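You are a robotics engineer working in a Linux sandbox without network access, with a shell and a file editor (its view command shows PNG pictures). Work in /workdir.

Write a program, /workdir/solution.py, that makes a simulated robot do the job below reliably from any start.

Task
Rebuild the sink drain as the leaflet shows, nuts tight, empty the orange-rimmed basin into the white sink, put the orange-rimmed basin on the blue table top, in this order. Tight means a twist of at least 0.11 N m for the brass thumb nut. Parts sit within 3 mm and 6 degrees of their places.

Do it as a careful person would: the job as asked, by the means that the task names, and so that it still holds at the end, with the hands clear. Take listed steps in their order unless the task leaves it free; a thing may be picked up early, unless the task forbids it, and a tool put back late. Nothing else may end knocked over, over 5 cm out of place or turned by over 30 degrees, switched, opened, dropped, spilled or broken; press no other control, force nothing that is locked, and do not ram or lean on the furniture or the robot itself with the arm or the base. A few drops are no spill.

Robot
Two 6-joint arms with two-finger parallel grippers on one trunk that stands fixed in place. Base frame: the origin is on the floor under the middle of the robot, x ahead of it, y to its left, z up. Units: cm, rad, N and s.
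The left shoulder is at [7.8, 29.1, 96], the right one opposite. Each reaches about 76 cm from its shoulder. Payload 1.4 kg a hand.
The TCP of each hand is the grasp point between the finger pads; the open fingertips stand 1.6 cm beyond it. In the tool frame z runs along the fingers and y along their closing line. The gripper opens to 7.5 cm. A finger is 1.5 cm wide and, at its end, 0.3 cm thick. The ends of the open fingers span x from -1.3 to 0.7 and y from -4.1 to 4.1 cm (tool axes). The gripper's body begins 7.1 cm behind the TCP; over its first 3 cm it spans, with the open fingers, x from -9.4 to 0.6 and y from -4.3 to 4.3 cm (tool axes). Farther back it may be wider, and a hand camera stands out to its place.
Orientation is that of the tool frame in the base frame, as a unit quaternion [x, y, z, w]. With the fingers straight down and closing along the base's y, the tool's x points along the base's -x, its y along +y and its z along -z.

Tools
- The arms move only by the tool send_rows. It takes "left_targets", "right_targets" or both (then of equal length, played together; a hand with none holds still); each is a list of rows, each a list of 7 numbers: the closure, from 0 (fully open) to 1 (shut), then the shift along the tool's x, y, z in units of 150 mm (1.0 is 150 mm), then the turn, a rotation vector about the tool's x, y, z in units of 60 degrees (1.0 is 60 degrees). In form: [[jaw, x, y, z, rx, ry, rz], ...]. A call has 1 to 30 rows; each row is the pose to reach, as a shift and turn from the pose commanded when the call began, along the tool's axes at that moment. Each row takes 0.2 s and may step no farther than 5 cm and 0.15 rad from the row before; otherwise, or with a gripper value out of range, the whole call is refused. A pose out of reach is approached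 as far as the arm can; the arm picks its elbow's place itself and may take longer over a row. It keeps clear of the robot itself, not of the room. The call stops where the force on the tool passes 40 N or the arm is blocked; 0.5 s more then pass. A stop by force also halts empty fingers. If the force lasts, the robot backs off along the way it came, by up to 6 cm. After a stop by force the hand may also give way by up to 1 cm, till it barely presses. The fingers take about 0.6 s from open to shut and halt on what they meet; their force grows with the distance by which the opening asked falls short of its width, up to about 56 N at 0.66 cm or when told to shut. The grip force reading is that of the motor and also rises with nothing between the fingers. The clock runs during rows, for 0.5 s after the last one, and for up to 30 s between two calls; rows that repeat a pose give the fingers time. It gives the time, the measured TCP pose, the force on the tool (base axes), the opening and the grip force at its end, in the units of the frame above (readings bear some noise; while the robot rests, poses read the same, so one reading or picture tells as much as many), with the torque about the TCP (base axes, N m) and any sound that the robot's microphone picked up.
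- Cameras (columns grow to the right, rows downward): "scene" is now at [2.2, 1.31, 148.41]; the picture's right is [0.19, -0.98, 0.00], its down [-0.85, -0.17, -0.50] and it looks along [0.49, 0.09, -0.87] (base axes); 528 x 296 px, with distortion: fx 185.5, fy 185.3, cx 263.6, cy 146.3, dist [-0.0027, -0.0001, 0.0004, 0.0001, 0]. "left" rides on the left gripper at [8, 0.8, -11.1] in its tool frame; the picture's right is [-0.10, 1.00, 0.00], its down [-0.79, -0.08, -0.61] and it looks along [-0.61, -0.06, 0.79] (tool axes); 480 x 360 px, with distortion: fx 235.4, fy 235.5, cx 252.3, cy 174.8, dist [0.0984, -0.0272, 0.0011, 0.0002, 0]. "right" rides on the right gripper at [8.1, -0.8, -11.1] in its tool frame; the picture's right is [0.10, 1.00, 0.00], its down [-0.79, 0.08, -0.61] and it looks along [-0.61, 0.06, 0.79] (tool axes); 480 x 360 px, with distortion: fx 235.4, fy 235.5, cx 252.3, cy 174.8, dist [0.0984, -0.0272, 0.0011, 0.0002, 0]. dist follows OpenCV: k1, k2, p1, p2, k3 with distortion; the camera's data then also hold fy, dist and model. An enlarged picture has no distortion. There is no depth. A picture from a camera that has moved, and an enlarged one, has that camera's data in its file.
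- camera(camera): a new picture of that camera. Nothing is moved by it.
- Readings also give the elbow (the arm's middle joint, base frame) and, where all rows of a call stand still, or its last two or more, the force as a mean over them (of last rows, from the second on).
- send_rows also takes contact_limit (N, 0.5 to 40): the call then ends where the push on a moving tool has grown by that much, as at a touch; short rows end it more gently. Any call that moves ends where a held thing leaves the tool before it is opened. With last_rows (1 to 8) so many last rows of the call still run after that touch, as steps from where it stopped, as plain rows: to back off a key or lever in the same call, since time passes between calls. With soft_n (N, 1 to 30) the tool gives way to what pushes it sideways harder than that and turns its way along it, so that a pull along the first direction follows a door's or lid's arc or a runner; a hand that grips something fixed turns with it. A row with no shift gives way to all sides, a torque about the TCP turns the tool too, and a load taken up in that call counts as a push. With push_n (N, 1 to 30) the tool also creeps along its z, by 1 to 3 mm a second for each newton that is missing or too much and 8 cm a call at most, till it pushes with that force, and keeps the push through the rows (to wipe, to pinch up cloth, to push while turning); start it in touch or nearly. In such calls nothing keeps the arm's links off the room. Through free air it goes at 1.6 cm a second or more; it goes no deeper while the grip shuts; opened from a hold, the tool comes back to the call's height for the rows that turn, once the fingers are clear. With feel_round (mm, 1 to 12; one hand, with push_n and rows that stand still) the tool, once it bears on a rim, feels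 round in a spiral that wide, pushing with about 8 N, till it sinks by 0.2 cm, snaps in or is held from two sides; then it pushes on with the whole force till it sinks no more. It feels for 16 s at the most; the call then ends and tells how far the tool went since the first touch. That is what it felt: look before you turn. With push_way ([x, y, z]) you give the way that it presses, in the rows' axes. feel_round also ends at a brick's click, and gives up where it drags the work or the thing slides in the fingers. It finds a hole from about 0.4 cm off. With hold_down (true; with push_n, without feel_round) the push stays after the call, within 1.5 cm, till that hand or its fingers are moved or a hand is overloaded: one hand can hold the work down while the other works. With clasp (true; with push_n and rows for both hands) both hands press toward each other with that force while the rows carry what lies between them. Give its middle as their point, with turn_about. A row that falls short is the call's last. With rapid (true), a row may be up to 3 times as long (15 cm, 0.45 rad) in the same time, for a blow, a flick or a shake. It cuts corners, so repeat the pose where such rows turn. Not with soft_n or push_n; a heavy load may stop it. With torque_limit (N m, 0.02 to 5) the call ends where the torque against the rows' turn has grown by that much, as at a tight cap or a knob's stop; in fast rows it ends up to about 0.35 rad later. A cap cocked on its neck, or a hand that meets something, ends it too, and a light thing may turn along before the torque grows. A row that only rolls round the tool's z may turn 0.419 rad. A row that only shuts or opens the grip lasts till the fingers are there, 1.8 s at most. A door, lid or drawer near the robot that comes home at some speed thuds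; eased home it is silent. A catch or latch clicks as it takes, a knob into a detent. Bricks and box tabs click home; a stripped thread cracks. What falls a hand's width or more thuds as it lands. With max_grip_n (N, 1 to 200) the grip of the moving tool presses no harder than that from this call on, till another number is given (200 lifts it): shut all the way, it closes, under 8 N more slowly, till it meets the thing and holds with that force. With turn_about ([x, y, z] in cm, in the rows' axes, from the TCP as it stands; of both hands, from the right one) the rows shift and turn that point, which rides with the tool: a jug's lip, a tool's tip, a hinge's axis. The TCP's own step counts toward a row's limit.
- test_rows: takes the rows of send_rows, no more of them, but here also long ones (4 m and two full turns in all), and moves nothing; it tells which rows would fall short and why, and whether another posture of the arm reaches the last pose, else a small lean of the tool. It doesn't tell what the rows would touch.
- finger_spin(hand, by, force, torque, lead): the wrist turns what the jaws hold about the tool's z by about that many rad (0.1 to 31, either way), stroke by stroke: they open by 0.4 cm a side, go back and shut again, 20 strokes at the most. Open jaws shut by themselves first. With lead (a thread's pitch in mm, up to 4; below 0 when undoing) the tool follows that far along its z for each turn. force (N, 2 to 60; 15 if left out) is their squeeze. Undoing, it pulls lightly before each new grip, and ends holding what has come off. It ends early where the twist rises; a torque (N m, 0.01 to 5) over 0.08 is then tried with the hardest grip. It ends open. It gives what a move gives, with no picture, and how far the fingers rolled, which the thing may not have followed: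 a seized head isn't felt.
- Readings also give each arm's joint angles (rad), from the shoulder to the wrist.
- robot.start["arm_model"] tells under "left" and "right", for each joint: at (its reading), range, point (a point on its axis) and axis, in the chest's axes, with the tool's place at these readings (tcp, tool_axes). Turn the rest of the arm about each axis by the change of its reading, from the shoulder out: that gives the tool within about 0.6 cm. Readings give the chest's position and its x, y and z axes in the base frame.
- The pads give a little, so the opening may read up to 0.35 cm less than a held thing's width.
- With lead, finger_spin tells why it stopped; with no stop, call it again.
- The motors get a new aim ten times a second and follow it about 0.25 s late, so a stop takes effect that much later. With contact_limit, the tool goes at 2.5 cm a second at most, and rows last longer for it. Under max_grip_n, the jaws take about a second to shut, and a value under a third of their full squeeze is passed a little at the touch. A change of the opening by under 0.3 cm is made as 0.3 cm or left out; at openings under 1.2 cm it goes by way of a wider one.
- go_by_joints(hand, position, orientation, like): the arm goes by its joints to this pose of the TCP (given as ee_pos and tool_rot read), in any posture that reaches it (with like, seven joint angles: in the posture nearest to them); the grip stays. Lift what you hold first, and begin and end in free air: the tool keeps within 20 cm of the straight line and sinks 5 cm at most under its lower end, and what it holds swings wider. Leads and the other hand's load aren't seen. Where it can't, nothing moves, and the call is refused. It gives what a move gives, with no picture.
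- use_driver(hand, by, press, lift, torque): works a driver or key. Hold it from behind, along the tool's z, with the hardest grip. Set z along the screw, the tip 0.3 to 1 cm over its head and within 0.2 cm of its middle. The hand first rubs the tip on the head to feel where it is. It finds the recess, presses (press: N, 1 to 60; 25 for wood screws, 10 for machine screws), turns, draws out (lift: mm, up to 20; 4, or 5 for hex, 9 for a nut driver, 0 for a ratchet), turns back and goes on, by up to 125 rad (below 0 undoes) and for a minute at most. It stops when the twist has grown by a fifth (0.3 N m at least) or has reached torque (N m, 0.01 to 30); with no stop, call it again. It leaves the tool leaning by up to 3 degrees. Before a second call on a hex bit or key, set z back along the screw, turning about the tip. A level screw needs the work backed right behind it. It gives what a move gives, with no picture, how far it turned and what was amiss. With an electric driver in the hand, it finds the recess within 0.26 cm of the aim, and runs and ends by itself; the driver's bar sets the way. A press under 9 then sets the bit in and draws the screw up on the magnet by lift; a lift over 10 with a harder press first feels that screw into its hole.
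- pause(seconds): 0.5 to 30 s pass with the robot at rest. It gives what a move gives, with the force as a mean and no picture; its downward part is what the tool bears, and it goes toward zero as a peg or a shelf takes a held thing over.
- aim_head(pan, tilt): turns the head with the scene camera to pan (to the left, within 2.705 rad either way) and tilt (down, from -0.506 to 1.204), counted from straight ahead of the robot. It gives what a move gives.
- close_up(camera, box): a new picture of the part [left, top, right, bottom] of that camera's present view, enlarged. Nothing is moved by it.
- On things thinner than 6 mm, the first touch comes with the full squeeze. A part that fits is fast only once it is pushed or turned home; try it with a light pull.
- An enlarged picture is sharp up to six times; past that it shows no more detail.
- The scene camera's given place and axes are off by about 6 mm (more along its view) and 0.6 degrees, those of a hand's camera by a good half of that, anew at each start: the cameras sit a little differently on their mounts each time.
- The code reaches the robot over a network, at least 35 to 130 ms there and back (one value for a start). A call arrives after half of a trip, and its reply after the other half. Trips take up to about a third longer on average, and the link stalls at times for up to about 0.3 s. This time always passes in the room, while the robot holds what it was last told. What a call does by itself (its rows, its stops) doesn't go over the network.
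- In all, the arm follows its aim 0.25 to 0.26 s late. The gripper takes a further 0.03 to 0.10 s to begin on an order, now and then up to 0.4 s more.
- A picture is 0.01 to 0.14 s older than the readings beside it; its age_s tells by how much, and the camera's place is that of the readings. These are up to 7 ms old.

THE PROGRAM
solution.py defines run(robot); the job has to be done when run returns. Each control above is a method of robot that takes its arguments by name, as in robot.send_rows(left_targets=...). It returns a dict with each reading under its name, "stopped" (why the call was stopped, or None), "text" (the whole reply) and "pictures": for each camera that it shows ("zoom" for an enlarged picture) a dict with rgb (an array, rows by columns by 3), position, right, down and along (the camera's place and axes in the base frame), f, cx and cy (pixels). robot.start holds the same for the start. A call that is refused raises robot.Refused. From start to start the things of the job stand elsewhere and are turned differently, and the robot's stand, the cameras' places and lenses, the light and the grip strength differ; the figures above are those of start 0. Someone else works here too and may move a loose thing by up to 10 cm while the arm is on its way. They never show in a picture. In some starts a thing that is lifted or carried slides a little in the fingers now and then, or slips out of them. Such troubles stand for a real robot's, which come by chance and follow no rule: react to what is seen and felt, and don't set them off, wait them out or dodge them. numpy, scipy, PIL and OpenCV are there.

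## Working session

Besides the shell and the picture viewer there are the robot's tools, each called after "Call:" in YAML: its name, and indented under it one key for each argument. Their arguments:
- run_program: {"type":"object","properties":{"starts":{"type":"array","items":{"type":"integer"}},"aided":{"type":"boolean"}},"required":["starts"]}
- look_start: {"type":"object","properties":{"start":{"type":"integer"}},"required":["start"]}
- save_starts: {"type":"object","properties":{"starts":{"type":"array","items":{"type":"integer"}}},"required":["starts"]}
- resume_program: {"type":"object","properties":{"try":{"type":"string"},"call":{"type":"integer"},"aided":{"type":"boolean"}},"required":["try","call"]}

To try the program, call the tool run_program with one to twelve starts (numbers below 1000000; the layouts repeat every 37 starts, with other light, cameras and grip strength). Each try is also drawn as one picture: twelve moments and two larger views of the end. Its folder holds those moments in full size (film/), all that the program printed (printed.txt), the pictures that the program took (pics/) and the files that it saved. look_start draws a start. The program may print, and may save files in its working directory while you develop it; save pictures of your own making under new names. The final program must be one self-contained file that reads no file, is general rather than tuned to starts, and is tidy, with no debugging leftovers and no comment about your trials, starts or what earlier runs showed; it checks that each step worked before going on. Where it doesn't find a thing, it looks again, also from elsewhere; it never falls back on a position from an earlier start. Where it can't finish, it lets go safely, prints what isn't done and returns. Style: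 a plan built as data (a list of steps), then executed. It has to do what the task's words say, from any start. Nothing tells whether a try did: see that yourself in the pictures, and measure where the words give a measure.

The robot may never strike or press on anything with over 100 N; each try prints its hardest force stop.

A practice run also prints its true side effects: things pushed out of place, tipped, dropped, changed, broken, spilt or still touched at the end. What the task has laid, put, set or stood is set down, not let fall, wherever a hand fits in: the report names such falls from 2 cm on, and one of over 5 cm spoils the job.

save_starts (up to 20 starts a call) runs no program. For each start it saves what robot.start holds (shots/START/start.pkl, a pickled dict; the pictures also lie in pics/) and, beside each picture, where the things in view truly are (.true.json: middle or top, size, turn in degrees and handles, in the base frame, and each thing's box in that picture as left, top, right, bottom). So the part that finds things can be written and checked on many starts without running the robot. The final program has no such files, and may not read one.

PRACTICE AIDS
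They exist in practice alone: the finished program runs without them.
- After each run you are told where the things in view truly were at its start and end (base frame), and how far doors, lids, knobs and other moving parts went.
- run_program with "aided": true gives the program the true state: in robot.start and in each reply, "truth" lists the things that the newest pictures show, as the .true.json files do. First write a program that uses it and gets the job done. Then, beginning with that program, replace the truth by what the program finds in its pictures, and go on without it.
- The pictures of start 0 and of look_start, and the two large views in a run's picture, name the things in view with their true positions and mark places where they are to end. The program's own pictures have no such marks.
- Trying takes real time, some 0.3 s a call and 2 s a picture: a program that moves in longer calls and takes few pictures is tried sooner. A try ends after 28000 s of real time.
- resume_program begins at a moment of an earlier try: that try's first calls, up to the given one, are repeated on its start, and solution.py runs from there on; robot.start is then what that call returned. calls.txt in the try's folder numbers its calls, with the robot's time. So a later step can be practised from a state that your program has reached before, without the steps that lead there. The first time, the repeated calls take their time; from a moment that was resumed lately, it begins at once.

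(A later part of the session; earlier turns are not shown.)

```bash
cd /workdir/dev; cat src/a_base.py src/b_vision.py
```

```text
"""Rebuild a sink drain from its loose parts, then empty a basin into the sink.

Lengths are in cm and angles in rad, in the robot's base frame.  The arms do not stand where they
are read to, so each is first calibrated on the drain with its own camera, and every grip and fit
is aimed by matching the known circles of the parts to the edges in that camera's pictures.
"""
from dataclasses import dataclass
from functools import lru_cache

import cv2
import numpy as np
from scipy.optimize import least_squares
from scipy.spatial import ConvexHull
from scipy.spatial.transform import Rotation

# ------------------------------------------------------------------ the workplace

TABLE_Z = 74.0
RIM_Z = 74.4
FLOOR_Z = 67.0                          # of the sink, level with the drain's flange
SINK_INNER = np.array([19.3, 15.2])     # half sizes about the drain
SINK_OUTER = np.array([21.3, 17.2])
TABLE_FRONT, TABLE_SIDE = 24.0, 64.0    # the top's edges, from the drain
TAP = np.array([15.0, -6.0, 27.0])      # the spout's end, from the drain
FLANGE_RADIUS = 5.6
BORE = [(4.82, 0.0), (3.05, -0.6), (2.6, -2.85)]        # radius and height of the drain's steps
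STUDS = np.array([[0.0, 3.9, 0.0], [0.0, -3.9, 0.0]])
STUD_TOP = 1.05
BALL_RADIUS = 1.08
BASIN_RADIUS, BASIN_HEIGHT = 16.0, 11.6
UP = np.array([0.0, 0.0, 1.0])


@dataclass(frozen=True)
class Part:
    """A part's size, how it is gripped and where it belongs.  Heights are those of its foot."""
    radius: float
    height: float
    entry: float        # over the sink's floor, where it begins to go in
    seat: float         # over the sink's floor, in the finished drain
    drop: float         # how far above its seat it may be let go, where the fingers get no deeper
    ends: float         # how far above its foot the fingers end
    touch: float        # how far above their ends they touch it
    free_gap: float
    grip_gap: float     # wider than the free gap for a part that is gripped from inside

    @property
    def hollow(self):
        return self.grip_gap > self.free_gap


PARTS = {
    "cup": Part(2.25, 4.0, -0.3, -7.7, 1.5, 3.0, 1.0, 0.6, 2.45),
    "ball": Part(1.1, 2.2, -0.3, -7.3, 4.3, 0.85, 0.25, 3.6, 1.6),
    "ring": Part(2.9, 0.8, -0.3, -2.85, 0.6, 0.36, 0.44, 2.5, 4.3),
    "funnel": Part(2.9, 3.4, -0.3, -4.75, 0.4, 3.0, 0.4, 1.6, 3.9),
    "sieve": Part(2.9, 1.5, -0.3, -2.35, 0.4, 0.75, 0.75, 0.6, 2.8),
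    "grate": Part(4.7, 2.2, STUD_TOP, -0.5, 0.2, 1.0, 0.5, 3.0, 0.6),
    "nut": Part(0.9, 1.4, STUD_TOP, 0.3, 0.2, 0.6, 0.35, 3.2, 1.15),
}


class Trouble(Exception):
    """A step did not work out."""


# ------------------------------------------------------------------ geometry

def rot_x(a):
    c, s = np.cos(a), np.sin(a)
    return np.array([[1, 0, 0], [0, c, -s], [0, s, c]])


def rot_y(a):
    c, s = np.cos(a), np.sin(a)
    return np.array([[c, 0, s], [0, 1, 0], [-s, 0, c]])


def rot_z(a):
    c, s = np.cos(a), np.sin(a)
    return np.array([[c, -s, 0], [s, c, 0], [0, 0, 1]])


def turn(vector):
    return cv2.Rodrigues(np.asarray(vector, float))[0]


def turn_of(matrix):
    return Rotation.from_matrix(matrix).as_rotvec()


def norm(v):
    return float(np.linalg.norm(v))


def unit(v):
    return np.asarray(v, float) / np.linalg.norm(v, axis=-1, keepdims=True)


def wrap(angle, period=2 * np.pi):
    return (angle + period / 2) % period - period / 2


def ramp(x, zero, one):
    return np.clip((x - zero) / (one - zero), 0, 1)


def swing(a, b):
    """The smallest rotation that takes direction a to direction b."""
    axis = np.cross(a, b)
    return turn(axis / max(norm(axis), 1e-12) * np.arctan2(norm(axis), a @ b))


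def circle(radius, z=0.0, n=48):
    a = np.arange(n) * 2 * np.pi / n
    return np.c_[radius * np.cos(a), radius * np.sin(a), np.full(n, z)]


def drum(place, radius, height):
    """Points round the foot and the top of an upright cylinder."""
    return place + np.vstack([circle(radius, 0, 12), circle(radius, height, 12)])


def level_distance(points, place):
    return np.linalg.norm((np.asarray(points) - place)[..., :2], axis=-1)


class Pose:
    """A place p and axes R."""

    def __init__(self, p=(0, 0, 0), R=None):
        self.p = np.array(p, float)
        self.R = np.eye(3) if R is None else np.array(R, float)

    def __matmul__(self, other):
        return Pose(self.p + self.R @ other.p, self.R @ other.R)

    def __call__(self, points):
        return np.asarray(points, float) @ self.R.T + self.p

    def inverse(self):
        return Pose(-self.R.T @ self.p, self.R.T)

    def shifted(self, by):
        return Pose(self.p + by, self.R)

    def turned(self, R, about):
        return Pose(about + R @ (self.p - about), R @ self.R)

    def towards(self, other, share):
        return Pose(self.p + share * (other.p - self.p), turn(share * turn_of(other.R @ self.R.T)) @ self.R)

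    @property
    def axis(self):
        return self.R[:, 2]

    @property
    def tilt(self):
        return float(np.arccos(np.clip(self.R[2, 2], -1, 1)))

    @property
    def yaw(self):
        return float(np.arctan2(self.R[1, 0], self.R[0, 0]))

    def with_yaw(self, yaw):
        return Pose(self.p, swing(UP, self.axis) @ rot_z(yaw))


# ------------------------------------------------------------------ kinematics

SIDE = {"left": 1, "right": -1}
JOINT_LOW = np.array([-2.583, -1.536, 0.035, -1.536, 0.035, -2.059])
JOINT_HIGH = np.array([3.019, 2.059, 3.054, 1.536, 3.107, 2.059])
SHOULDER_OUT = 2.0
UPPER_ARM = 26.4
FOREARM = np.array([24.5, 0.0, 6.0])
WRIST_LINK = 7.4
WRIST_TO_TCP = np.array([-4.4, 0.0, -16.63])
FINGERS_DOWN = np.diag([-1.0, 1.0, -1.0])
STRAIGHT_ELBOW = np.arctan2(FOREARM[2], FOREARM[0])


def arm_root(side):
    return np.array([6.0, 30.0 * side, 96.0])


def chain(side, q):
    """The joints' places and axes, and the tool's pose, at joint angles q."""
    R = rot_z(-side * q[0])
    points = [arm_root(side)]
    points.append(points[-1] + SHOULDER_OUT * R[:, 0])
    points.append(points[-1] + R @ rot_y(q[1]) @ (UPPER_ARM * UP))
    points.append(points[-1] + R @ rot_y(q[1] + q[2] - np.pi / 2) @ FOREARM)
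    axes = [-side * UP, R[:, 1], R[:, 1], R[:, 1]]
    R = R @ rot_y(q[1] + q[2] + q[3] - np.pi)
    points += [points[-1] - WRIST_LINK * R[:, 2]] * 2
    axes.append(side * R[:, 0])
    R = R @ rot_x(side * (q[4] - np.pi / 2))
    axes.append(side * R[:, 2])
    R = R @ rot_z(side * q[5])
    return np.array(points), np.array(axes), Pose(points[-1] + R @ WRIST_TO_TCP, R @ FINGERS_DOWN)


def forward(side, q):
    return chain(side, q)[2]


def inverse(side, pose):
    """The joint angles that give the tool this pose, or None."""
    R = pose.R @ FINGERS_DOWN
    wrist = pose.p - R @ WRIST_TO_TCP - arm_root(side)
    heading = np.arctan2(wrist[1], wrist[0])
    R = rot_z(-heading) @ R
    pitch, roll, spin = np.arctan2(R[0, 2], R[2, 2]), np.arcsin(np.clip(-R[1, 2], -1, 1)), np.arctan2(R[1, 0], R[1, 1])
    out = np.hypot(wrist[0], wrist[1]) - SHOULDER_OUT + WRIST_LINK * np.sin(pitch)
    up = wrist[2] + WRIST_LINK * np.cos(pitch)
    fore = norm(FOREARM)
    cosine = (out ** 2 + up ** 2 - UPPER_ARM ** 2 - fore ** 2) / (2 * UPPER_ARM * fore)
    if abs(cosine) > 1:
        return None
    bend = np.arccos(cosine)
    shoulder = np.arctan2(out, up) - np.arctan2(fore * np.sin(bend), UPPER_ARM + fore * cosine)
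    elbow = bend + STRAIGHT_ELBOW
    return np.array([-side * heading, shoulder, elbow, pitch + np.pi - shoulder - elbow,
                     side * roll + np.pi / 2, side * spin])


def joint_room(q):
    """How far the joints are from their ends and the elbow from being straight."""
    if q is None:
        return -1.0
    return float(min((q - JOINT_LOW).min(), (JOINT_HIGH - q).min(), 0.5 * (q[2] - STRAIGHT_ELBOW - 0.15)))


def weight_moments(side, q):
    """Roughly what the arm's own weight loads each joint with, in N m."""
    points, axes, tool = chain(side, q)
    places = np.array([points[1], (points[1] + points[2]) / 2, (points[2] + points[3]) / 2, points[3], points[4],
                       (2 * points[4] + tool.p) / 3])
    masses = np.array([0.0, 1.4, 1.0, 0.45, 0.4, 0.8])
    beyond = np.cumsum(masses[::-1])[::-1]
    lever = np.cumsum((masses[:, None] * places)[::-1], 0)[::-1] - beyond[:, None] * points
    return 0.098 * (lever[:, 0] * axes[:, 1] - lever[:, 1] * axes[:, 0])


def hand_axes(heading, lean):
    """Fingers down, closing across the heading, their tips leaning along it."""
    return rot_z(heading) @ rot_y(-lean) @ FINGERS_DOWN


def heading_of(pose):
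    return float(np.arctan2(-pose.R[0, 1], pose.R[1, 1]))


# ------------------------------------------------------------------ the gripper's shape

FULL_GAP = 7.5
TIP = np.array([0.0, 0.0, 1.6])         # middle of the fingers' ends, in the tool frame
FINGER_SECTIONS = [(1.6, -0.65, 0.7, 0.3), (0.1, -2.05, 0.71, 0.5), (-0.9, -2.95, 0.72, 0.72),
                   (-3.4, -5.3, 0.78, 1.6), (-6.7, -9.5, 0.85, 2.4)]        # z, x from, x to, thickness


def finger_corners(gap, which):
    return np.array([[x, which * (gap / 2 + t), z] for z, x0, x1, thick in FINGER_SECTIONS
                     for x in (x0, x1) for t in (0, thick)])


@lru_cache(None)
def hand_solids(gap):
    """The fingers and the gripper's body as convex solids: rows of planes, in the tool frame."""
    body = [[x, y, z] for x in (-9.6, 0.9) for y in (-6.5, 6.5) for z in (-6.7, -16.0)]
    solids = [np.array(body)]
    for which in (-1, 1):
        corners = finger_corners(gap, which)
        solids += [corners[:12], corners[8:]]
    return [ConvexHull(s).equations for s in solids]


def hidden_by(solids, eye, points):
    """Which points are hidden from the eye by one of the convex solids."""
    hidden = np.zeros(len(points), bool)
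    for planes in solids:
        start = planes[:, :3] @ eye + planes[:, 3] - 0.04
        slope = (points - eye) @ planes[:, :3].T
        reach = -start / np.where(np.abs(slope) < 1e-9, 1e-9, slope)
        enter = np.where(slope < 0, reach, -np.inf).max(1)
        leave = np.where(slope >= 0, reach, np.inf).min(1)
        hidden |= (enter < leave) & (enter < 1) & (leave > 0)
    return hidden


def drum_solid(pose, radius, height):
    return ConvexHull(pose(drum(0.0, radius, height))).equations


@lru_cache(None)
def finger_points(gap):
    """Points along the fingers' edges, in the tool frame."""
    points = []
    for which in (-1, 1):
        corners = finger_corners(gap, which).reshape(-1, 4, 3)
        points += [a + share * (b - a) for a, b in zip(corners, corners[1:]) for share in (0, 0.2, 0.4, 0.6, 0.8)]
    return np.vstack(points)


BODY_POINTS = np.array([[x, y, z] for x in (-9.6, -4.4, 0.9) for y in (-6.5, -3, 0, 3, 6.5) for z in (-6.7, -9.5)]
                       + [[8 + x, y, z - 11.1] for x, z in ((1.9, 0), (-1.9, 0), (0, 1.9)) for y in (-2.1, 0, 2.1)])
HAND_POINTS = np.vstack([finger_points(4.0)[::3], BODY_POINTS])
CHEST = np.array([16.2, 43.1, 85.7])    # front, side and top of the beam that carries the arms


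def body_clearance(side, pose):
    """How far the hand keeps from the robot's chest and from its own shoulder."""
    points = pose(HAND_POINTS)
    return float(min((np.abs(points) - CHEST).max(1).min(),
                     np.maximum(level_distance(points, arm_root(side)) - 5.5, points[:, 2] - 101.0).min()))


def finger_middle(lean, height):
    """How far the middle of a leaning finger lies ahead of its end, at a height above that end."""
    c, s = np.cos(lean), np.sin(lean)
    back = -(0.7 + s * height) / c
    front = 0.65 * c + (0.93 * c - s) * max(0.0, height - 0.65 * s) / (c + 0.93 * s)
    return (back + front) / 2


def grip_pose(kind, heading, lean):
    """The tool's pose on an upright part, from that part's foot."""
    part = PARTS[kind]
    ends = max(part.ends, 0.12 + 0.7 * abs(np.sin(lean)))
    ahead = -finger_middle(lean, max(0.1, part.touch + part.ends - ends))
    return Pose(ahead * rot_z(heading)[:, 0] + ends * UP, hand_axes(heading, lean)) @ Pose(-TIP)

# ------------------------------------------------------------------ pictures

class View:
    """A picture with its camera's pose and lens."""

    def __init__(self, picture, white=None):
        self.raw = cv2.GaussianBlur(picture["rgb"].astype(np.float32), (0, 0), 0.9)
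        self.height, self.width = self.raw.shape[:2]
        axes = np.array([picture["right"], picture["down"], picture["along"]], float).T
        self.read = Pose(picture["position"], Rotation.from_matrix(axes).as_matrix())
        self.camera = self.read
        self.focal = np.array([picture["f"], picture.get("fy", picture["f"])], float)
        self.middle = np.array([picture["cx"], picture["cy"]], float)
        self.distortion = np.array(picture.get("dist", np.zeros(5)), float)
        self.joints = self.tool = self.solids = None
        self.balance(np.full(3, 170.0) if white is None else white)

    def balance(self, white):
        self.image = ((self.raw + 3) / white).astype(np.float32)

    def pixels(self, points):
        inside = (np.asarray(points, float) - self.camera.p) @ self.camera.R
        depth = np.maximum(inside[..., 2], 1e-3)
        x, y = inside[..., 0] / depth, inside[..., 1] / depth
        r = np.minimum(x * x + y * y, 2.5)
        k1, k2, p1, p2, k3 = self.distortion
        grow = 1 + r * (k1 + r * (k2 + r * k3))
        return np.stack([x * grow + 2 * p1 * x * y + p2 * (r + 2 * x * x),
                         y * grow + 2 * p2 * x * y + p1 * (r + 2 * y * y)], -1) * self.focal + self.middle

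    def rays(self, pixels):
        pixels = np.asarray(pixels, float)
        plain = ((pixels - self.middle) / self.focal).reshape(-1, 1, 2)
        if self.distortion.any():
            plain = cv2.undistortPoints(plain, np.eye(3), self.distortion)
        rays = np.c_[plain.reshape(-1, 2), np.ones(len(plain))] @ self.camera.R.T
        return rays.reshape(pixels.shape[:-1] + (3,))

    def on_level(self, pixels, z):
        rays = self.rays(pixels)
        return self.camera.p + rays * ((z - self.camera.p[2]) / np.minimum(rays[..., 2:], -1e-3))

    def colours(self, pixels):
        grid = np.asarray(pixels, np.float32)
        flat = grid if grid.ndim == 3 else grid.reshape(1, -1, 2)
        found = cv2.remap(self.image, flat[..., 0], flat[..., 1], cv2.INTER_LINEAR, borderMode=cv2.BORDER_REPLICATE)
        return found.reshape(grid.shape[:-1] + (3,))

    def within(self, pixels, border=2):
        u, v = pixels[..., 0], pixels[..., 1]
        return (u >= border) & (v >= border) & (u < self.width - 1 - border) & (v < self.height - 1 - border)

    def sees(self, points):
        """Which points lie in the picture, and not behind the camera's own hand."""
        seen = self.within(self.pixels(points))
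        if self.solids is not None:
            to_tool = self.tool.inverse()
            seen &= ~hidden_by(self.solids, to_tool(self.camera.p), to_tool(points))
        return seen

    def scale(self, point):
        """Pixels for each cm at that point."""
< truncated lines 396-463 >
...oat          # the share of the visible outline at which an edge was found
    seen: float             # the share of the outline that is visible
    weight: np.ndarray      # what the edges tell of place and tilt, as an information matrix
    error: float

    def good(self, support=0.6, seen=0.3):
        return self.support >= support and self.seen >= seen


def outline(kind, pose, eye):
    """Points of the thing's edges, tangents and directions into its surface, in its own frame."""
    eye = pose.inverse()(eye)
    if kind == "ball":
        sight = eye - BALL_RADIUS * UP
        ring = circle(1.0) @ swing(UP, unit(sight)).T
        sine = BALL_RADIUS / norm(sight)
        points = BALL_RADIUS * (UP + ring * np.sqrt(1 - sine ** 2) + unit(sight) * sine)
        return points, np.cross(unit(sight), ring), -ring
    points, tangents, inward = [], [], []
    for rim in RIMS[kind]:
        out = circle(1.0, n=int(np.clip(24 + 16 * rim.radius, 24, 120)))
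        facing = out @ eye - rim.radius
        out = out[{"all": np.ones(len(out), bool), "near": facing > 0.5, "far": facing < -0.5}[rim.arc]]
        points.append(out * rim.radius + rim.z * UP)
        tangents.append(np.cross(UP, out))
        inward.append(-rim.solid * out)
    return np.vstack(points), np.vstack(tangents), np.vstack(inward)


def edge_strengths(view, kind, pixels, normals, reach):
    """Along each outward normal: how much each place looks like the thing's edge, and the gradient."""
    steps = np.arange(-reach - 2.5, reach + 2.6, 0.5)
    places = pixels[:, None] + normals[:, None] * steps[None, :, None]
    colours = view.colours(places)
    inner, outer = colours[:, :-10], colours[:, 10:]
    gradient = np.linalg.norm(colours[:, 6:-4] - colours[:, 4:-6], axis=-1)
    contrast = gradient / (np.linalg.norm(inner + outer, axis=-1) / 2 + 0.15)
    strength = np.tanh(contrast / 0.04) * looks_like(kind, inner) * view.within(places[:, 5:-5])
    ratio = outer.sum(-1) / inner.sum(-1)
    if kind in ("drain", "flange"):
        strength *= ramp(ratio, 1.0, 1.06) * looks_like(kind, outer)
    elif kind == "ring":
        strength *= ramp(ratio, 1.15, 1.5)
    elif kind == "ball":
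        strength *= 1 - 0.9 * looks_like(kind, outer)
    peak = np.zeros(gradient.shape, bool)
    peak[:, 1:-1] = (gradient[:, 1:-1] >= gradient[:, :-2]) & (gradient[:, 1:-1] > gradient[:, 2:])
    before, after = np.roll(gradient, 1, 1), np.roll(gradient, -1, 1)
    fine = 0.25 * np.clip((before - after) / np.minimum(before - 2 * gradient + after, -1e-9), -1, 1)
    return strength * peak, steps[5:-5] + fine


def fit(view, kind, guess, spread, tilt=0.02, mask=None):
    """Find the pose of a round thing near a guess; spread and tilt say how far off that may be."""
    sigma = np.r_[np.broadcast_to(spread, 3), tilt, tilt]
    dice = np.random.default_rng(0)
    state = np.zeros(5)

    def posed(x):
        return Pose(guess.p + x[:3], turn(guess.R @ [x[3], x[4], 0]) @ guess.R)

    first = float(np.clip(2.5 * sigma[:3].max() * view.scale(guess.p), 4, 40))
    result = Fit(guess, 0.0, 0.0, np.zeros((5, 5)), np.inf)
    for stage, reach in enumerate((first, max(4.0, first / 3), 3.0, 2.0)):
        pose = posed(state)
        points, tangents, inward = outline(kind, pose, view.camera.p)
        seen = view.sees(pose(points))
        if mask is not None:
            seen &= mask(pose(points))
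        if seen.sum() < 8:
            return result
        points, tangents, inward = points[seen], tangents[seen], inward[seen]
        pixels = view.pixels(pose(points))
        normals = unit(view.pixels(pose(points + 0.01 * tangents)) - pixels)[:, ::-1] * [1, -1]
        normals *= -np.sign(((view.pixels(pose(points + 0.01 * inward)) - pixels) * normals).sum(1))[:, None]
        slope = np.stack([((view.pixels(posed(state + 1e-3 * e)(points)) - pixels) * normals).sum(1)
                          for e in np.eye(5)], 1) * 1e3 * sigma
        strength, offset = edge_strengths(view, kind, pixels, normals, np.ceil(reach))
        rows, columns = np.nonzero(strength > 0.15)
        if len(rows) < 6:
            return result
        prior, step = state / sigma, np.zeros(5)
        if stage < 2:
            odds = strength[rows, columns] ** 2
            picks = dice.choice(len(rows), (600, 4), p=odds / odds.sum())
            a, b = slope[rows[picks]], offset[rows[picks], columns[picks]]
            steps = np.linalg.solve(a.transpose(0, 2, 1) @ a + 0.3 * np.eye(5),
                                    a.transpose(0, 2, 1) @ b[..., None] - 0.3 * prior[:, None])[..., 0]
            steps[0] = 0
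            near = np.max([np.roll(strength, k, 1) * np.exp(-(k / 4.0) ** 2) for k in range(-6, 7)], 0)
            index = np.round(2 * (steps @ slope.T + np.ceil(reach))).astype(int)
            inside = (index >= 0) & (index < near.shape[1])
            score = (near[np.arange(len(near)), np.clip(index, 0, near.shape[1] - 1)] * inside).sum(1)
            step = steps[np.argmax(score - 0.7 * ((steps + prior) ** 2).sum(1))]
        for width in (2.0, 1.5, 1.0, 1.0, 0.8):
            pull = strength * np.exp(-0.5 * ((offset - (slope @ step)[:, None]) / width) ** 2)
            best = pull.argmax(1)
            weight, wanted = pull[np.arange(len(pull)), best], offset[np.arange(len(pull)), best]
            information = slope.T @ (slope * weight[:, None])
            step = np.linalg.solve(information + np.eye(5), slope.T @ (weight * wanted) - prior)
        state = state + step * sigma
    miss = np.abs(wanted - slope @ step)
    found = (weight > 0.15) & (miss < 1.2)
    return Fit(posed(state), float(found.mean()), float(seen.mean()), information / np.outer(sigma, sigma),
               float(np.median(miss[found])) if found.any() else np.inf)


# ------------------------------------------------------------------ finding things in a picture

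# the height at which a thing shows its colour, between which radii, and from where on it must not
PATCHES = {"cup": (2.6, 0, 1.7, 3.7), "ball": (1.1, 0, 0.8, 1.7), "ring": (0.5, 2.4, 2.9, 3.5),
           "funnel": (3.0, 0, 2.5, 3.9), "sieve": (1.4, 1.9, 2.7, 3.5), "grate": (0.3, 3.5, 4.5, 5.2),
           "nut": (0.9, 0, 0.7, 1.5), "basin": (11.3, 13.3, 14.1, 16.5)}


def grid(low, high, z, step):
    x, y = np.meshgrid(np.arange(low[0], high[0], step), np.arange(low[1], high[1], step), indexing="ij")
    return np.stack([x, y, np.full(x.shape, z)], -1)


def patch_scores(view, kind, places):
    """For each place of a grid, up to 1, how well the picture shows such a thing standing there."""
    z, inner, outer, beyond = PATCHES[kind]
    step = places[1, 0, 0] - places[0, 0, 0]
    seen = view.sees(places.reshape(-1, 3) + z * UP).reshape(places.shape[:2]).astype(np.float32)
    colours = view.colours(view.pixels(places + z * UP))
    like = looks_like(kind, colours)
    if kind == "ring":
        red, _, bright = hue(colours)
        around = cv2.GaussianBlur(np.log(bright) * seen, (0, 0), 1.5 / step) / (cv2.GaussianBlur(seen, (0, 0), 1.5 / step) + 1e-6)
        like = ramp(around - np.log(bright), 0.1, 0.4) * ramp(np.abs(red), 0.45, 0.3)
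    steps = np.arange(-int((beyond + 0.7) / step), int((beyond + 0.7) / step) + 1) * step
    radius = np.hypot(*np.meshgrid(steps, steps))

    def mean(low, high, least):
        kernel = ((radius >= low) & (radius <= high)).astype(np.float32)
        total, count = (cv2.filter2D(values.astype(np.float32), -1, kernel, borderType=cv2.BORDER_CONSTANT)
                        for values in (like * seen, seen))
        return total / np.maximum(count, least * kernel.sum())

    scores = mean(inner, outer, 0.6) - 2 * mean(beyond, beyond + 0.7, 0.3)
    return scores - 2 * mean(0, 1.7, 0.3) if kind == "ring" else scores


def best_patch(places, scores):
    """The middle of the best-scoring patch, and its score."""
    best = np.unravel_index(scores.argmax(), scores.shape)
    weights = np.clip(scores - scores[best] + 0.1, 0, None) * (level_distance(places, places[best]) < 1.5)
    return np.tensordot(weights, places, 2) / weights.sum(), float(scores[best])


def find_leaflet(view, drain):
    """The line x = a y + b on which the white leaflet stands behind the parts, or None."""
    places = grid(drain[:2] + (8, 20), drain[:2] + (34, 44), TABLE_Z, 0.25)[:, ::4]
    pixels = view.pixels(places)
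    red, blue, bright = hue(view.colours(pixels))
    white = (np.abs(blue - red) < 0.15) & (blue > -0.1) & (bright > 0.5) & view.within(pixels)
    begins = white[:-4] & white[2:-2] & white[4:]
    feet = np.array([places[column.argmax(), k] for k, column in enumerate(begins.T) if column.any()])
    if len(feet) < 8:
        return None
    lines = [np.polyfit([a[1], b[1]], [a[0], b[0]], 1) for k, a in enumerate(feet) for b in feet[k + 5:]]
    on_line = max((np.abs(np.polyval(line, feet[:, 1]) - feet[:, 0]) < 0.5 for line in lines if abs(line[0]) < 0.5),
                  key=np.sum, default=np.zeros(1))
    return np.polyfit(feet[on_line, 1], feet[on_line, 0], 1) if on_line.sum() >= 8 else None


def finger_corner(view, which, gap):
    """The pixel of the outer corner of a dark finger's end against a brighter ground, or None."""
    ends = view.tool([[0.7, which * (gap / 2 + y), z] for y, z in ((0.3, 1.6), (0.5, 0.1), (0.0, 1.6))])
    corner, back, inner = view.pixels(ends)
    steps = np.arange(-1.2, 1.2, 0.008) * view.scale(ends[0])
    places = corner + np.stack(np.meshgrid(steps, steps), -1)
    score = 1.0
    for along, other, shares in ((back - corner, inner - corner, np.linspace(0.1, 0.8, 8)),
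                                 (inner - corner, back - corner, np.linspace(0.3, 0.7, 3))):
        out = unit(along)[::-1] * [1.2, -1.2]
        out *= -np.sign(out @ other)
        sides = [[hue(view.colours(places + share * along + way * out))[2] for share in shares] for way in (1, -1)]
        score = score * np.clip(np.log(np.divide(*sides)), 0, None).mean(0) * ramp(np.mean(sides[1], 0), 0.9, 0.7)
    if score.max() < 0.02:
        return None
    best = places[np.unravel_index(score.argmax(), score.shape)]
    weights = np.clip(score - 0.8 * score.max(), 0, None) * (np.linalg.norm(places - best, axis=-1) < 4)
    return np.tensordot(weights, places, 2) / weights.sum()


def find_flange(view, around, reach):
    """The middle of a dark disc on the sink's white floor, and that white; None if there is none."""
    step = 0.4
    x, y = np.meshgrid(*[np.arange(-reach - 9, reach + 9, step)] * 2, indexing="ij")
    places = np.stack([x + around[0], y + around[1], np.full(x.shape, FLOOR_Z)], -1)
    seen = view.sees(places.reshape(-1, 3)).reshape(x.shape).astype(np.float32)
    colours = view.colours(view.pixels(places))
    red, blue, bright = hue(colours)
    level = (np.log(bright) - 2 * np.maximum(0, blue - red - 0.25)).astype(np.float32)
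    u, v = np.meshgrid(*[np.arange(-21, 22) * step] * 2, indexing="ij")
    radius, angle = np.hypot(u, v), np.arctan2(v, u)

    def mean(where):
        kernel = (where / where.sum()).astype(np.float32)
        share = cv2.filter2D(seen, -1, kernel, borderType=cv2.BORDER_CONSTANT)
        return cv2.filter2D(level * seen, -1, kernel, borderType=cv2.BORDER_CONSTANT) / (share + 1e-6), share

    contrasts = []
    for k in range(8):
        sector = np.abs(wrap(angle - k * np.pi / 4)) < np.pi / 8
        (inner, inner_seen), (outer, outer_seen) = (mean(sector & (radius > low) & (radius < high))
                                                    for low, high in ((3.8, 5.4), (6.0, 7.6)))
        contrasts.append(np.where(np.minimum(inner_seen, outer_seen) > 0.4, np.minimum(outer - inner, 0.5), 0))
    score = np.sort(contrasts, 0)[1:].mean(0) * (np.maximum(np.abs(x), np.abs(y)) <= reach)
    best = np.unravel_index(score.argmax(), score.shape)
    if score[best] < 0.2:
        return None
    distance = np.linalg.norm(places - places[best], axis=-1)
    floor = view.pixels(places[(distance > 6.5) & (distance < 9) & (seen > 0)]).round().astype(int)
    whites = view.raw[floor[:, 1], floor[:, 0]] + 3
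    return places[best], whites[whites.sum(1) >= np.median(whites.sum(1))].mean(0)


def find_studs(view, drain):
    """The direction in which the drain's two studs stand, or None."""
    angles = np.pi / 2 + np.arange(-0.35, 0.35, 0.005)
    scores = np.zeros(len(angles))
    for way in (0, np.pi):
        feet = drain(STUDS[0, 1] * np.c_[np.cos(angles + way), np.sin(angles + way), 0 * angles])
        across = unit(np.cross(UP, feet - view.camera.p))[:, None]
        middles = feet[:, None] + np.linspace(0.0, 0.8, 9)[:, None] * UP
        seen = view.sees(middles.reshape(-1, 3)).reshape(middles.shape[:2])
        for side in (-1, 1):
            inner, outer = (np.log(hue(view.colours(view.pixels(middles + side * r * across)))[2]) for r in (0.21, 0.29))
            scores += (np.tanh(np.abs(inner - outer) / 0.15) * seen).mean(1)
    return peak(angles, scores) if scores.max() > 1.5 * np.median(scores) else None


def peak(places, scores):
    """Where the scores are highest, finer than their steps."""
    best = scores.argmax()
    weights = np.clip(scores - (0.8 * scores[best] + 0.2 * np.median(scores)), 0, None)
    weights[np.abs(np.arange(len(scores)) - best) > 12] = 0
    return float(weights @ places / max(weights.sum(), 1e-9))


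def find_holes(view, grate, near=None):
    """The direction in which the grate's two holes lie, or None."""
    angles = np.arange(-1.7, 1.7, 0.01) if near is None else near + np.arange(-0.3, 0.3, 0.005)
    scores, count = np.zeros(len(angles)), np.zeros(len(angles))
    for way in (0, np.pi):
        middles = STUDS[0, 1] * np.c_[np.cos(angles + way), np.sin(angles + way), 0 * angles] + 0.16 * UP
        inner, outer = (grate.with_yaw(0.0)(middles[:, None] + shape)
                        for shape in (np.vstack([circle(0.1, n=4), circle(0.22, n=10)]), circle(0.56, 0.14, 14)))
        seen = view.sees(outer.reshape(-1, 3)).reshape(outer.shape[:2]).mean(1) > 0.7
        plate = np.median(view.colours(view.pixels(outer)), 1)
        scores += seen * np.linalg.norm(np.log(view.colours(view.pixels(inner)) / plate[:, None]), axis=-1).mean(1)
        count += seen
    scores /= np.maximum(count, 1) ** 0.5
    return peak(angles, scores) if scores.max() > max(0.2, 2.5 * np.median(scores)) else None


def find_tabs(view, basin):
    """The direction in which the basin's two orange tabs lie."""
    angles = np.arange(0, np.pi, 0.03)
    turns = angles[:, None] + np.r_[np.linspace(-0.22, 0.22, 9), np.pi + np.linspace(-0.22, 0.22, 9)]
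    points = basin + np.stack([15.4 * np.cos(turns), 15.4 * np.sin(turns), np.full(turns.shape, 11.1)], -1)
    seen = view.sees(points.reshape(-1, 3)).reshape(turns.shape)
    scores = (looks_like("basin", view.colours(view.pixels(points))) * seen).sum(1) / np.maximum(seen.sum(1), 9)
    weights = np.clip(scores - 0.8 * scores.max(), 0, None)
    return float(np.angle(weights @ np.exp(2j * angles)) / 2)
```

```bash
cd /workdir/dev; sed -n 60,135p src/b_vision.py; cat src/c_hand.py
```

```text
        return seen

    def scale(self, point):
        """Pixels for each cm at that point."""
        return self.focal[0] / max(1.0, (point - self.camera.p) @ self.camera.axis)

    def box_round(self, points, zoom=6.0):
        """The box to enlarge to have these points in it."""
        pixels = self.pixels(points)
        size = np.array([self.width, self.height], float)
        low, high = np.clip(pixels.min(0), 0, size), np.clip(pixels.max(0), 0, size)
        half = size / 2 * np.clip(((high - low) / size).max(), 1 / zoom, 1)
        middle = np.clip((low + high) / 2, half, size - half)
        return [float(x) for x in np.r_[middle - half, middle + half]]


def hue(colours):
    """Redness and blueness against green, and brightness, of white-balanced colours."""
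    red, green, blue = colours[..., 0], colours[..., 1], colours[..., 2]
    return np.log(red / green), np.log(blue / green), (red + green + blue) / 3


def looks_like(kind, colours):
    """From 0 to 1, how well the colours suit that kind of thing."""
    red, blue, bright = hue(colours)
    if kind == "cup":
        return ramp(red, -0.33, -0.55) * ramp(blue, 0.25, 0.1)
    if kind == "funnel":
        return ramp(blue, 0.3, 0.45)
    if kind == "sieve":
        return ramp(blue, -0.35, -0.6) * ramp(red, 0.6, 0.45)
    if kind == "nut":
        return ramp(blue, -0.12, -0.3) * ramp(red, 0.6, 0.45)
    if kind in ("ball", "basin"):
        return ramp(red, 0.3, 0.55)
    if kind == "grate":
        return ramp(blue, -0.02, -0.07) * ramp(blue, -0.45, -0.3) * ramp(bright, 0.25, 0.4) * ramp(np.abs(red), 0.2, 0.12)
    if kind == "ring":
        return ramp(bright, 0.34, 0.22) * ramp(np.abs(red), 0.35, 0.22) * ramp(np.abs(blue), 0.35, 0.22)
    return ramp(np.abs(red), 0.22, 0.14) * ramp(np.abs(blue), 0.22, 0.14)


# ------------------------------------------------------------------ fitting round things to a picture

@dataclass(frozen=True)
class Rim:
    """A circle of a thing; its own surface lies inside (1) or outside (-1) of it."""
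    radius: float
    z: float
    solid: int = 1
    arc: str = "all"        # or the half that is "near" to or "far" from the camera


RIMS = {
    "cup": [Rim(2.01, 4.0), Rim(1.755, 4.0, -1)],
    "ball": [],
    "ring": [Rim(2.9, 0.13, 1, "near"), Rim(2.89, 0.67, 1, "far"), Rim(2.44, 0.77, -1, "near"),
             Rim(2.4, 0.03, -1, "far")],
    "funnel": [Rim(2.89, 3.4), Rim(2.2, 3.4, -1), Rim(2.89, 2.7, 1, "near")],
    "sieve": [Rim(2.9, 1.5), Rim(1.78, 1.5, -1), Rim(2.89, 0.98, 1, "near")],
    "grate": [Rim(4.7, 0.3), Rim(4.7, 0.02, 1, "near")],
    "nut": [Rim(0.88, 1.4), Rim(0.26, 1.4, -1), Rim(0.885, 0.0, 1, "near")],
    "basin": [Rim(14.25, 11.5), Rim(12.85, 10.15, -1, "far")],
    "drain": [Rim(FLANGE_RADIUS, 0.0), Rim(4.82, -0.08), Rim(3.03, -0.62)],
    "flange": [Rim(FLANGE_RADIUS, 0.0)],
}


@dataclass
class Fit:
    pose: Pose
    support: float          # the share of the visible outline at which an edge was found
    seen: float             # the share of the outline that is visible
    weight: np.ndarray      # what the edges tell of place and tilt, as an information matrix
    error: float


# ------------------------------------------------------------------ an arm with its hand and camera

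class Hand:
    """Moves one arm in true coordinates, and learns how these differ from its readings."""

    # joint zeros, shift of the whole arm, give under weight, camera's shift and turn
    SPREAD = np.r_[0.03, 0.03, 0.03, 0.06, 0.06, 0.08, [2.0] * 3, 0.002, 0.003, 0.01, 0.01, [0.4] * 3, [0.006] * 3]

    def __init__(self, link, name):
        self.link, self.name, self.side = link, name, SIDE[name]
        self.errors = np.zeros(len(self.SPREAD))
        self.mount = self.reading().inverse() @ View(link.first["pictures"][name]).read
        self.white = None
        self.sightings = []
        self.tip_in_camera = None
        self.closure = float(np.clip(1 - self.gap / FULL_GAP, 0, 1))
        self.load = self.held = None            # what it holds, and that thing's pose in the tool frame
        self.command = self.aim = self.reading()
        self.goal = self.pose()
        self.lag, self.sag = np.zeros(3), np.zeros(6)       # added to the command: to the place, to the joints

    # ---- readings and the model

    def reading(self):
        last = self.link.last
        return Pose(last[self.name + "_ee_pos"], Rotation.from_quat(last[self.name + "_tool_rot"]).as_matrix())

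    @property
    def gap(self):
        return float(self.link.last[self.name + "_finger_gap"])

    @property
    def grip_force(self):
        return float(self.link.last[self.name + "_grasp_force"])

    @property
    def force(self):
        return np.array(self.link.last[self.name + "_force"], float)

    def joints(self):
        return np.delete(np.array(self.link.last[self.name + "_joint angles"], float), 2)

    def joints_at(self, reading):
        """Joint angles for a pose near the present one, also where the elbow is nearly straight."""
        q = self.joints()
        for _ in range(4):
            points, axes, pose = chain(self.side, q)
            jacobian = np.vstack([np.cross(axes, pose.p - points).T, 20 * axes.T])
            miss = np.r_[reading.p - pose.p, 20 * turn_of(reading.R @ pose.R.T)]
            q = q + np.linalg.solve(jacobian.T @ jacobian + 0.01 * np.eye(6), jacobian.T @ miss)
        return q

    def joint_errors(self, moments, errors):
        return errors[:6] + np.r_[0, errors[9:13] * moments[1:5], 0]

    def true_pose(self, q, errors=None, moments=None):
        errors = self.errors if errors is None else errors
        moments = weight_moments(self.side, q) if moments is None else moments
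        return forward(self.side, q + self.joint_errors(moments, errors)).shifted(errors[6:9])

    def true_mount(self, errors=None):
        errors = self.errors if errors is None else errors
        return Pose(self.mount.p + errors[13:16], turn(errors[16:19]) @ self.mount.R)

    def pose(self):
        return self.true_pose(self.joints_at(self.reading()))

    def joints_for(self, pose):
        q = inverse(self.side, pose.shifted(-self.errors[6:9]))
        return None if q is None else q - self.joint_errors(weight_moments(self.side, q), self.errors)

    def room(self, pose):
        """Above 0 where the arm can take the pose; about 0.3 is ample."""
        q = self.joints_for(pose)
        room = joint_room(q)
        if room < -0.1 or level_distance(pose.p, arm_root(self.side)) > 38:
            return room
        return min(room, (body_clearance(self.side, forward(self.side, q)) - 0.5) / 10)

    def bearing(self, point):
        """The heading from the arm's root to a point."""
        return float(np.arctan2(point[1] - 30.0 * self.side, point[0] - 6.0))

    # ---- pictures and calibration

    def look(self, around=None, zoom=4.0):
        """A picture of the hand's camera; enlarged round some points, if given."""
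        if around is None:
            view = View(self.link.picture(self.name), self.white)
        else:
            whole = View(self.link.first["pictures"][self.name])
            whole.camera = self.pose() @ self.true_mount()
            view = View(self.link.picture(self.name, whole.box_round(around, zoom)), self.white)
        view.joints = self.joints_at(view.read @ self.mount.inverse())
        view.solids = hand_solids(round(self.gap, 1))
        self.place(view)
        return view

    def place(self, view):
        view.tool = self.true_pose(view.joints)
        view.camera = view.tool @ self.true_mount()

    def find_tips(self):
        """Measure where the fingers' ends are for the camera, from two openings.  True if these agree."""
        seen = []
        for gap in (2.0, FULL_GAP):
            self.set_gap(gap, rows=3)
            view = self.look(self.pose()([[0.7, y, z] for y in (-4.8, 4.8) for z in (3.5, -1.0)]))
            for which in (-1, 1):
                end = finger_corner(view, which, self.gap)
                if end is None:
                    return False
                seen.append((which, self.gap, (end - view.middle) / view.focal))

        def misses(x):
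            ends = np.array([x[:3] + self.mount.R.T @ [0.7, which * (gap / 2 + x[3]), 0.0]
                             for which, gap, _ in seen])
            slant = np.array([[0, which * gap / 2 * x[4]] for which, gap, _ in seen])
            return np.r_[(ends[:, :2] + slant - ends[:, 2:] * [ray for *_, ray in seen]).ravel(), (x[3] - 0.3) * 0.1]

        found = least_squares(misses, np.r_[self.mount.inverse()(TIP), 0.3, 0.0])
        if np.abs(found.fun).max() > 0.04 or norm(self.mount(found.x[:3]) - TIP) > 1.6:
            return False
        self.tip_in_camera = found.x[:3]
        return True

    def note(self, view, drain, studs):
        """Keep a sighting of the drain, with the direction of its studs if they were seen."""
        unmodelled = np.diag([0.12, 0.12, 0.12, 0.006, 0.006]) ** 2
        covariance = np.linalg.inv(drain.weight / 4 + np.diag([1e-3, 1e-3, 1e-3, 1.0, 1.0])) + unmodelled
        whiten = np.diag([0.0] * 5 + [0.0 if studs is None else 100.0])
        whiten[:5, :5] = np.linalg.inv(np.linalg.cholesky(covariance))
        seen = view.camera.inverse() @ drain.pose.with_yaw(0.0 if studs is None else studs - np.pi / 2)
        self.sightings.append((view.joints, weight_moments(self.side, view.joints), seen, whiten))

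    def calibrate(self, drain):
        """Fit the arm's errors to all sightings so far."""
        home = inverse(self.side, Pose([35.0, 15.0 * self.side, 85.0], FINGERS_DOWN))
        home_moments, home_place = weight_moments(self.side, home), forward(self.side, home).p

        def misses(x):
            errors = x * self.SPREAD
            mount = self.true_mount(errors)
            out = [x, (self.true_pose(home, errors, home_moments).p - home_place) / [1.6, 1.6, 0.6]]
            if self.tip_in_camera is not None:
                out.append((mount(self.tip_in_camera) - TIP) / 0.01)
            for q, moments, seen, whiten in self.sightings:
                thing = self.true_pose(q, errors, moments) @ mount @ seen
                out.append(whiten @ np.r_[thing.p - drain, -thing.axis[1], thing.axis[0], thing.yaw])
            return np.concatenate(out)

        self.errors = least_squares(misses, self.errors / self.SPREAD, loss="soft_l1", f_scale=2.0,
                                    max_nfev=15).x * self.SPREAD
        self.goal = self.pose()

    # ---- moving

    def send(self, readings, **options):
        """Send poses, given as they should read, to the arm.  True if none was cut short."""
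        for first in range(0, len(readings), 30):
            start, rows = self.command, []
            for self.aim in readings[first:first + 30]:
                q = inverse(self.side, self.aim) if self.sag.any() else None
                self.command = (self.aim if q is None else forward(self.side, q + self.sag)).shifted(self.lag)
                step = start.inverse() @ self.command
                rows.append([self.closure] + [float(x) for x in np.r_[step.p / 15, turn_of(step.R) * 3 / np.pi]])
            reply = self.link.call("send_rows", **{self.name + "_targets": rows}, **options)
            if reply["stopped"] or "out of reach" in reply["text"]:
                self.resume()
                return False
        return True

    def resume(self):
        """After the robot has stopped or moved the arm by itself, count from where it is."""
        self.command = self.aim = self.reading()
        self.goal, self.lag, self.sag = self.pose(), np.zeros(3), np.zeros(6)

    def reading_for(self, pose):
        q = self.joints_for(pose)
        if q is None:
            raise Trouble("a pose is out of the %s arm's reach" % self.name)
        return forward(self.side, q)

    def follow(self, poses, speed=12.0, rest=0, **options):
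        """Go through true poses on straight lines, at speed cm/s."""
        readings, last = [], self.aim
        for pose in poses:
            wanted = self.reading_for(pose)
            count = int(max(norm(wanted.p - last.p) / (0.2 * speed),
                            norm(turn_of(wanted.R @ last.R.T)) / min(0.13, 0.015 * speed))) + 1
            readings += [last.towards(wanted, (k + 1) / count) for k in range(count)]
            last = wanted
        self.goal = poses[-1]
        return self.send(readings + [last] * rest, **options)

    def move(self, pose, speed=12.0, rest=0, **options):
        return self.follow([pose], speed, rest, **options)

    def way_to(self, pose):
        """The poses that the hand passes when all joints turn evenly to a pose."""
        start, end = self.joints_at(self.aim), self.joints_for(pose)
        if joint_room(end) < -0.05:
            raise Trouble("a pose is out of the %s arm's reach" % self.name)
        count = int(max(np.abs(end - start).max() / 0.08, norm(pose.p - self.goal.p) / 2.5)) + 1
        return [self.true_pose(start + (end - start) * k / count) for k in range(1, count)] + [pose]

    def creep(self, pose, point=TIP, gain=(0.5, 0.5, 0.5)):
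        """A short step to a pose; what a point of the hand then falls short goes into the next command."""
        if not self.move(pose, 2.5):
            raise Trouble("the %s hand was stopped" % self.name)
        miss = pose(point) - self.pose()(point)
        self.lag += np.clip(miss, -0.6, 0.6) * gain
        return miss

    def bear(self, pose, speed=6.0):
        """A step with a heavy load; what the joints then give goes into the next command."""
        done = self.move(pose, speed, rest=1)
        if done:
            self.sag += np.clip(0.8 * (self.joints_for(pose) - self.joints_at(self.reading())), -0.06, 0.06)
        return done

    def ask_gap(self, gap):
        """Give the fingers a new opening with the next move."""
        self.closure = float(np.clip(1 - gap / FULL_GAP, 0, 1))

    def set_gap(self, gap, rows=2, **options):
        self.ask_gap(gap)
        return self.send([self.aim] * rows, **options)

    def holds(self):
        """Whether something keeps the fingers from the opening that was asked for."""
        return self.load is not None and abs(self.gap - FULL_GAP * (1 - self.closure)) > 0.17


class Link:
    """The robot, with its latest readings."""

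    def __init__(self, robot):
        self.robot, self.first, self.last = robot, robot.start, robot.start

    def call(self, control, **arguments):
        try:
            reply = getattr(self.robot, control)(**arguments)
        except self.robot.Refused as refusal:
            raise Trouble("%s was refused: %s" % (control, refusal)) from None
        if "left_ee_pos" in reply:
            self.last = reply
        return reply

    def picture(self, camera, box=None):
        if box is None:
            return self.call("camera", camera=camera)["pictures"][camera]
        return self.call("close_up", camera=camera, box=box)["pictures"]["zoom"]
```

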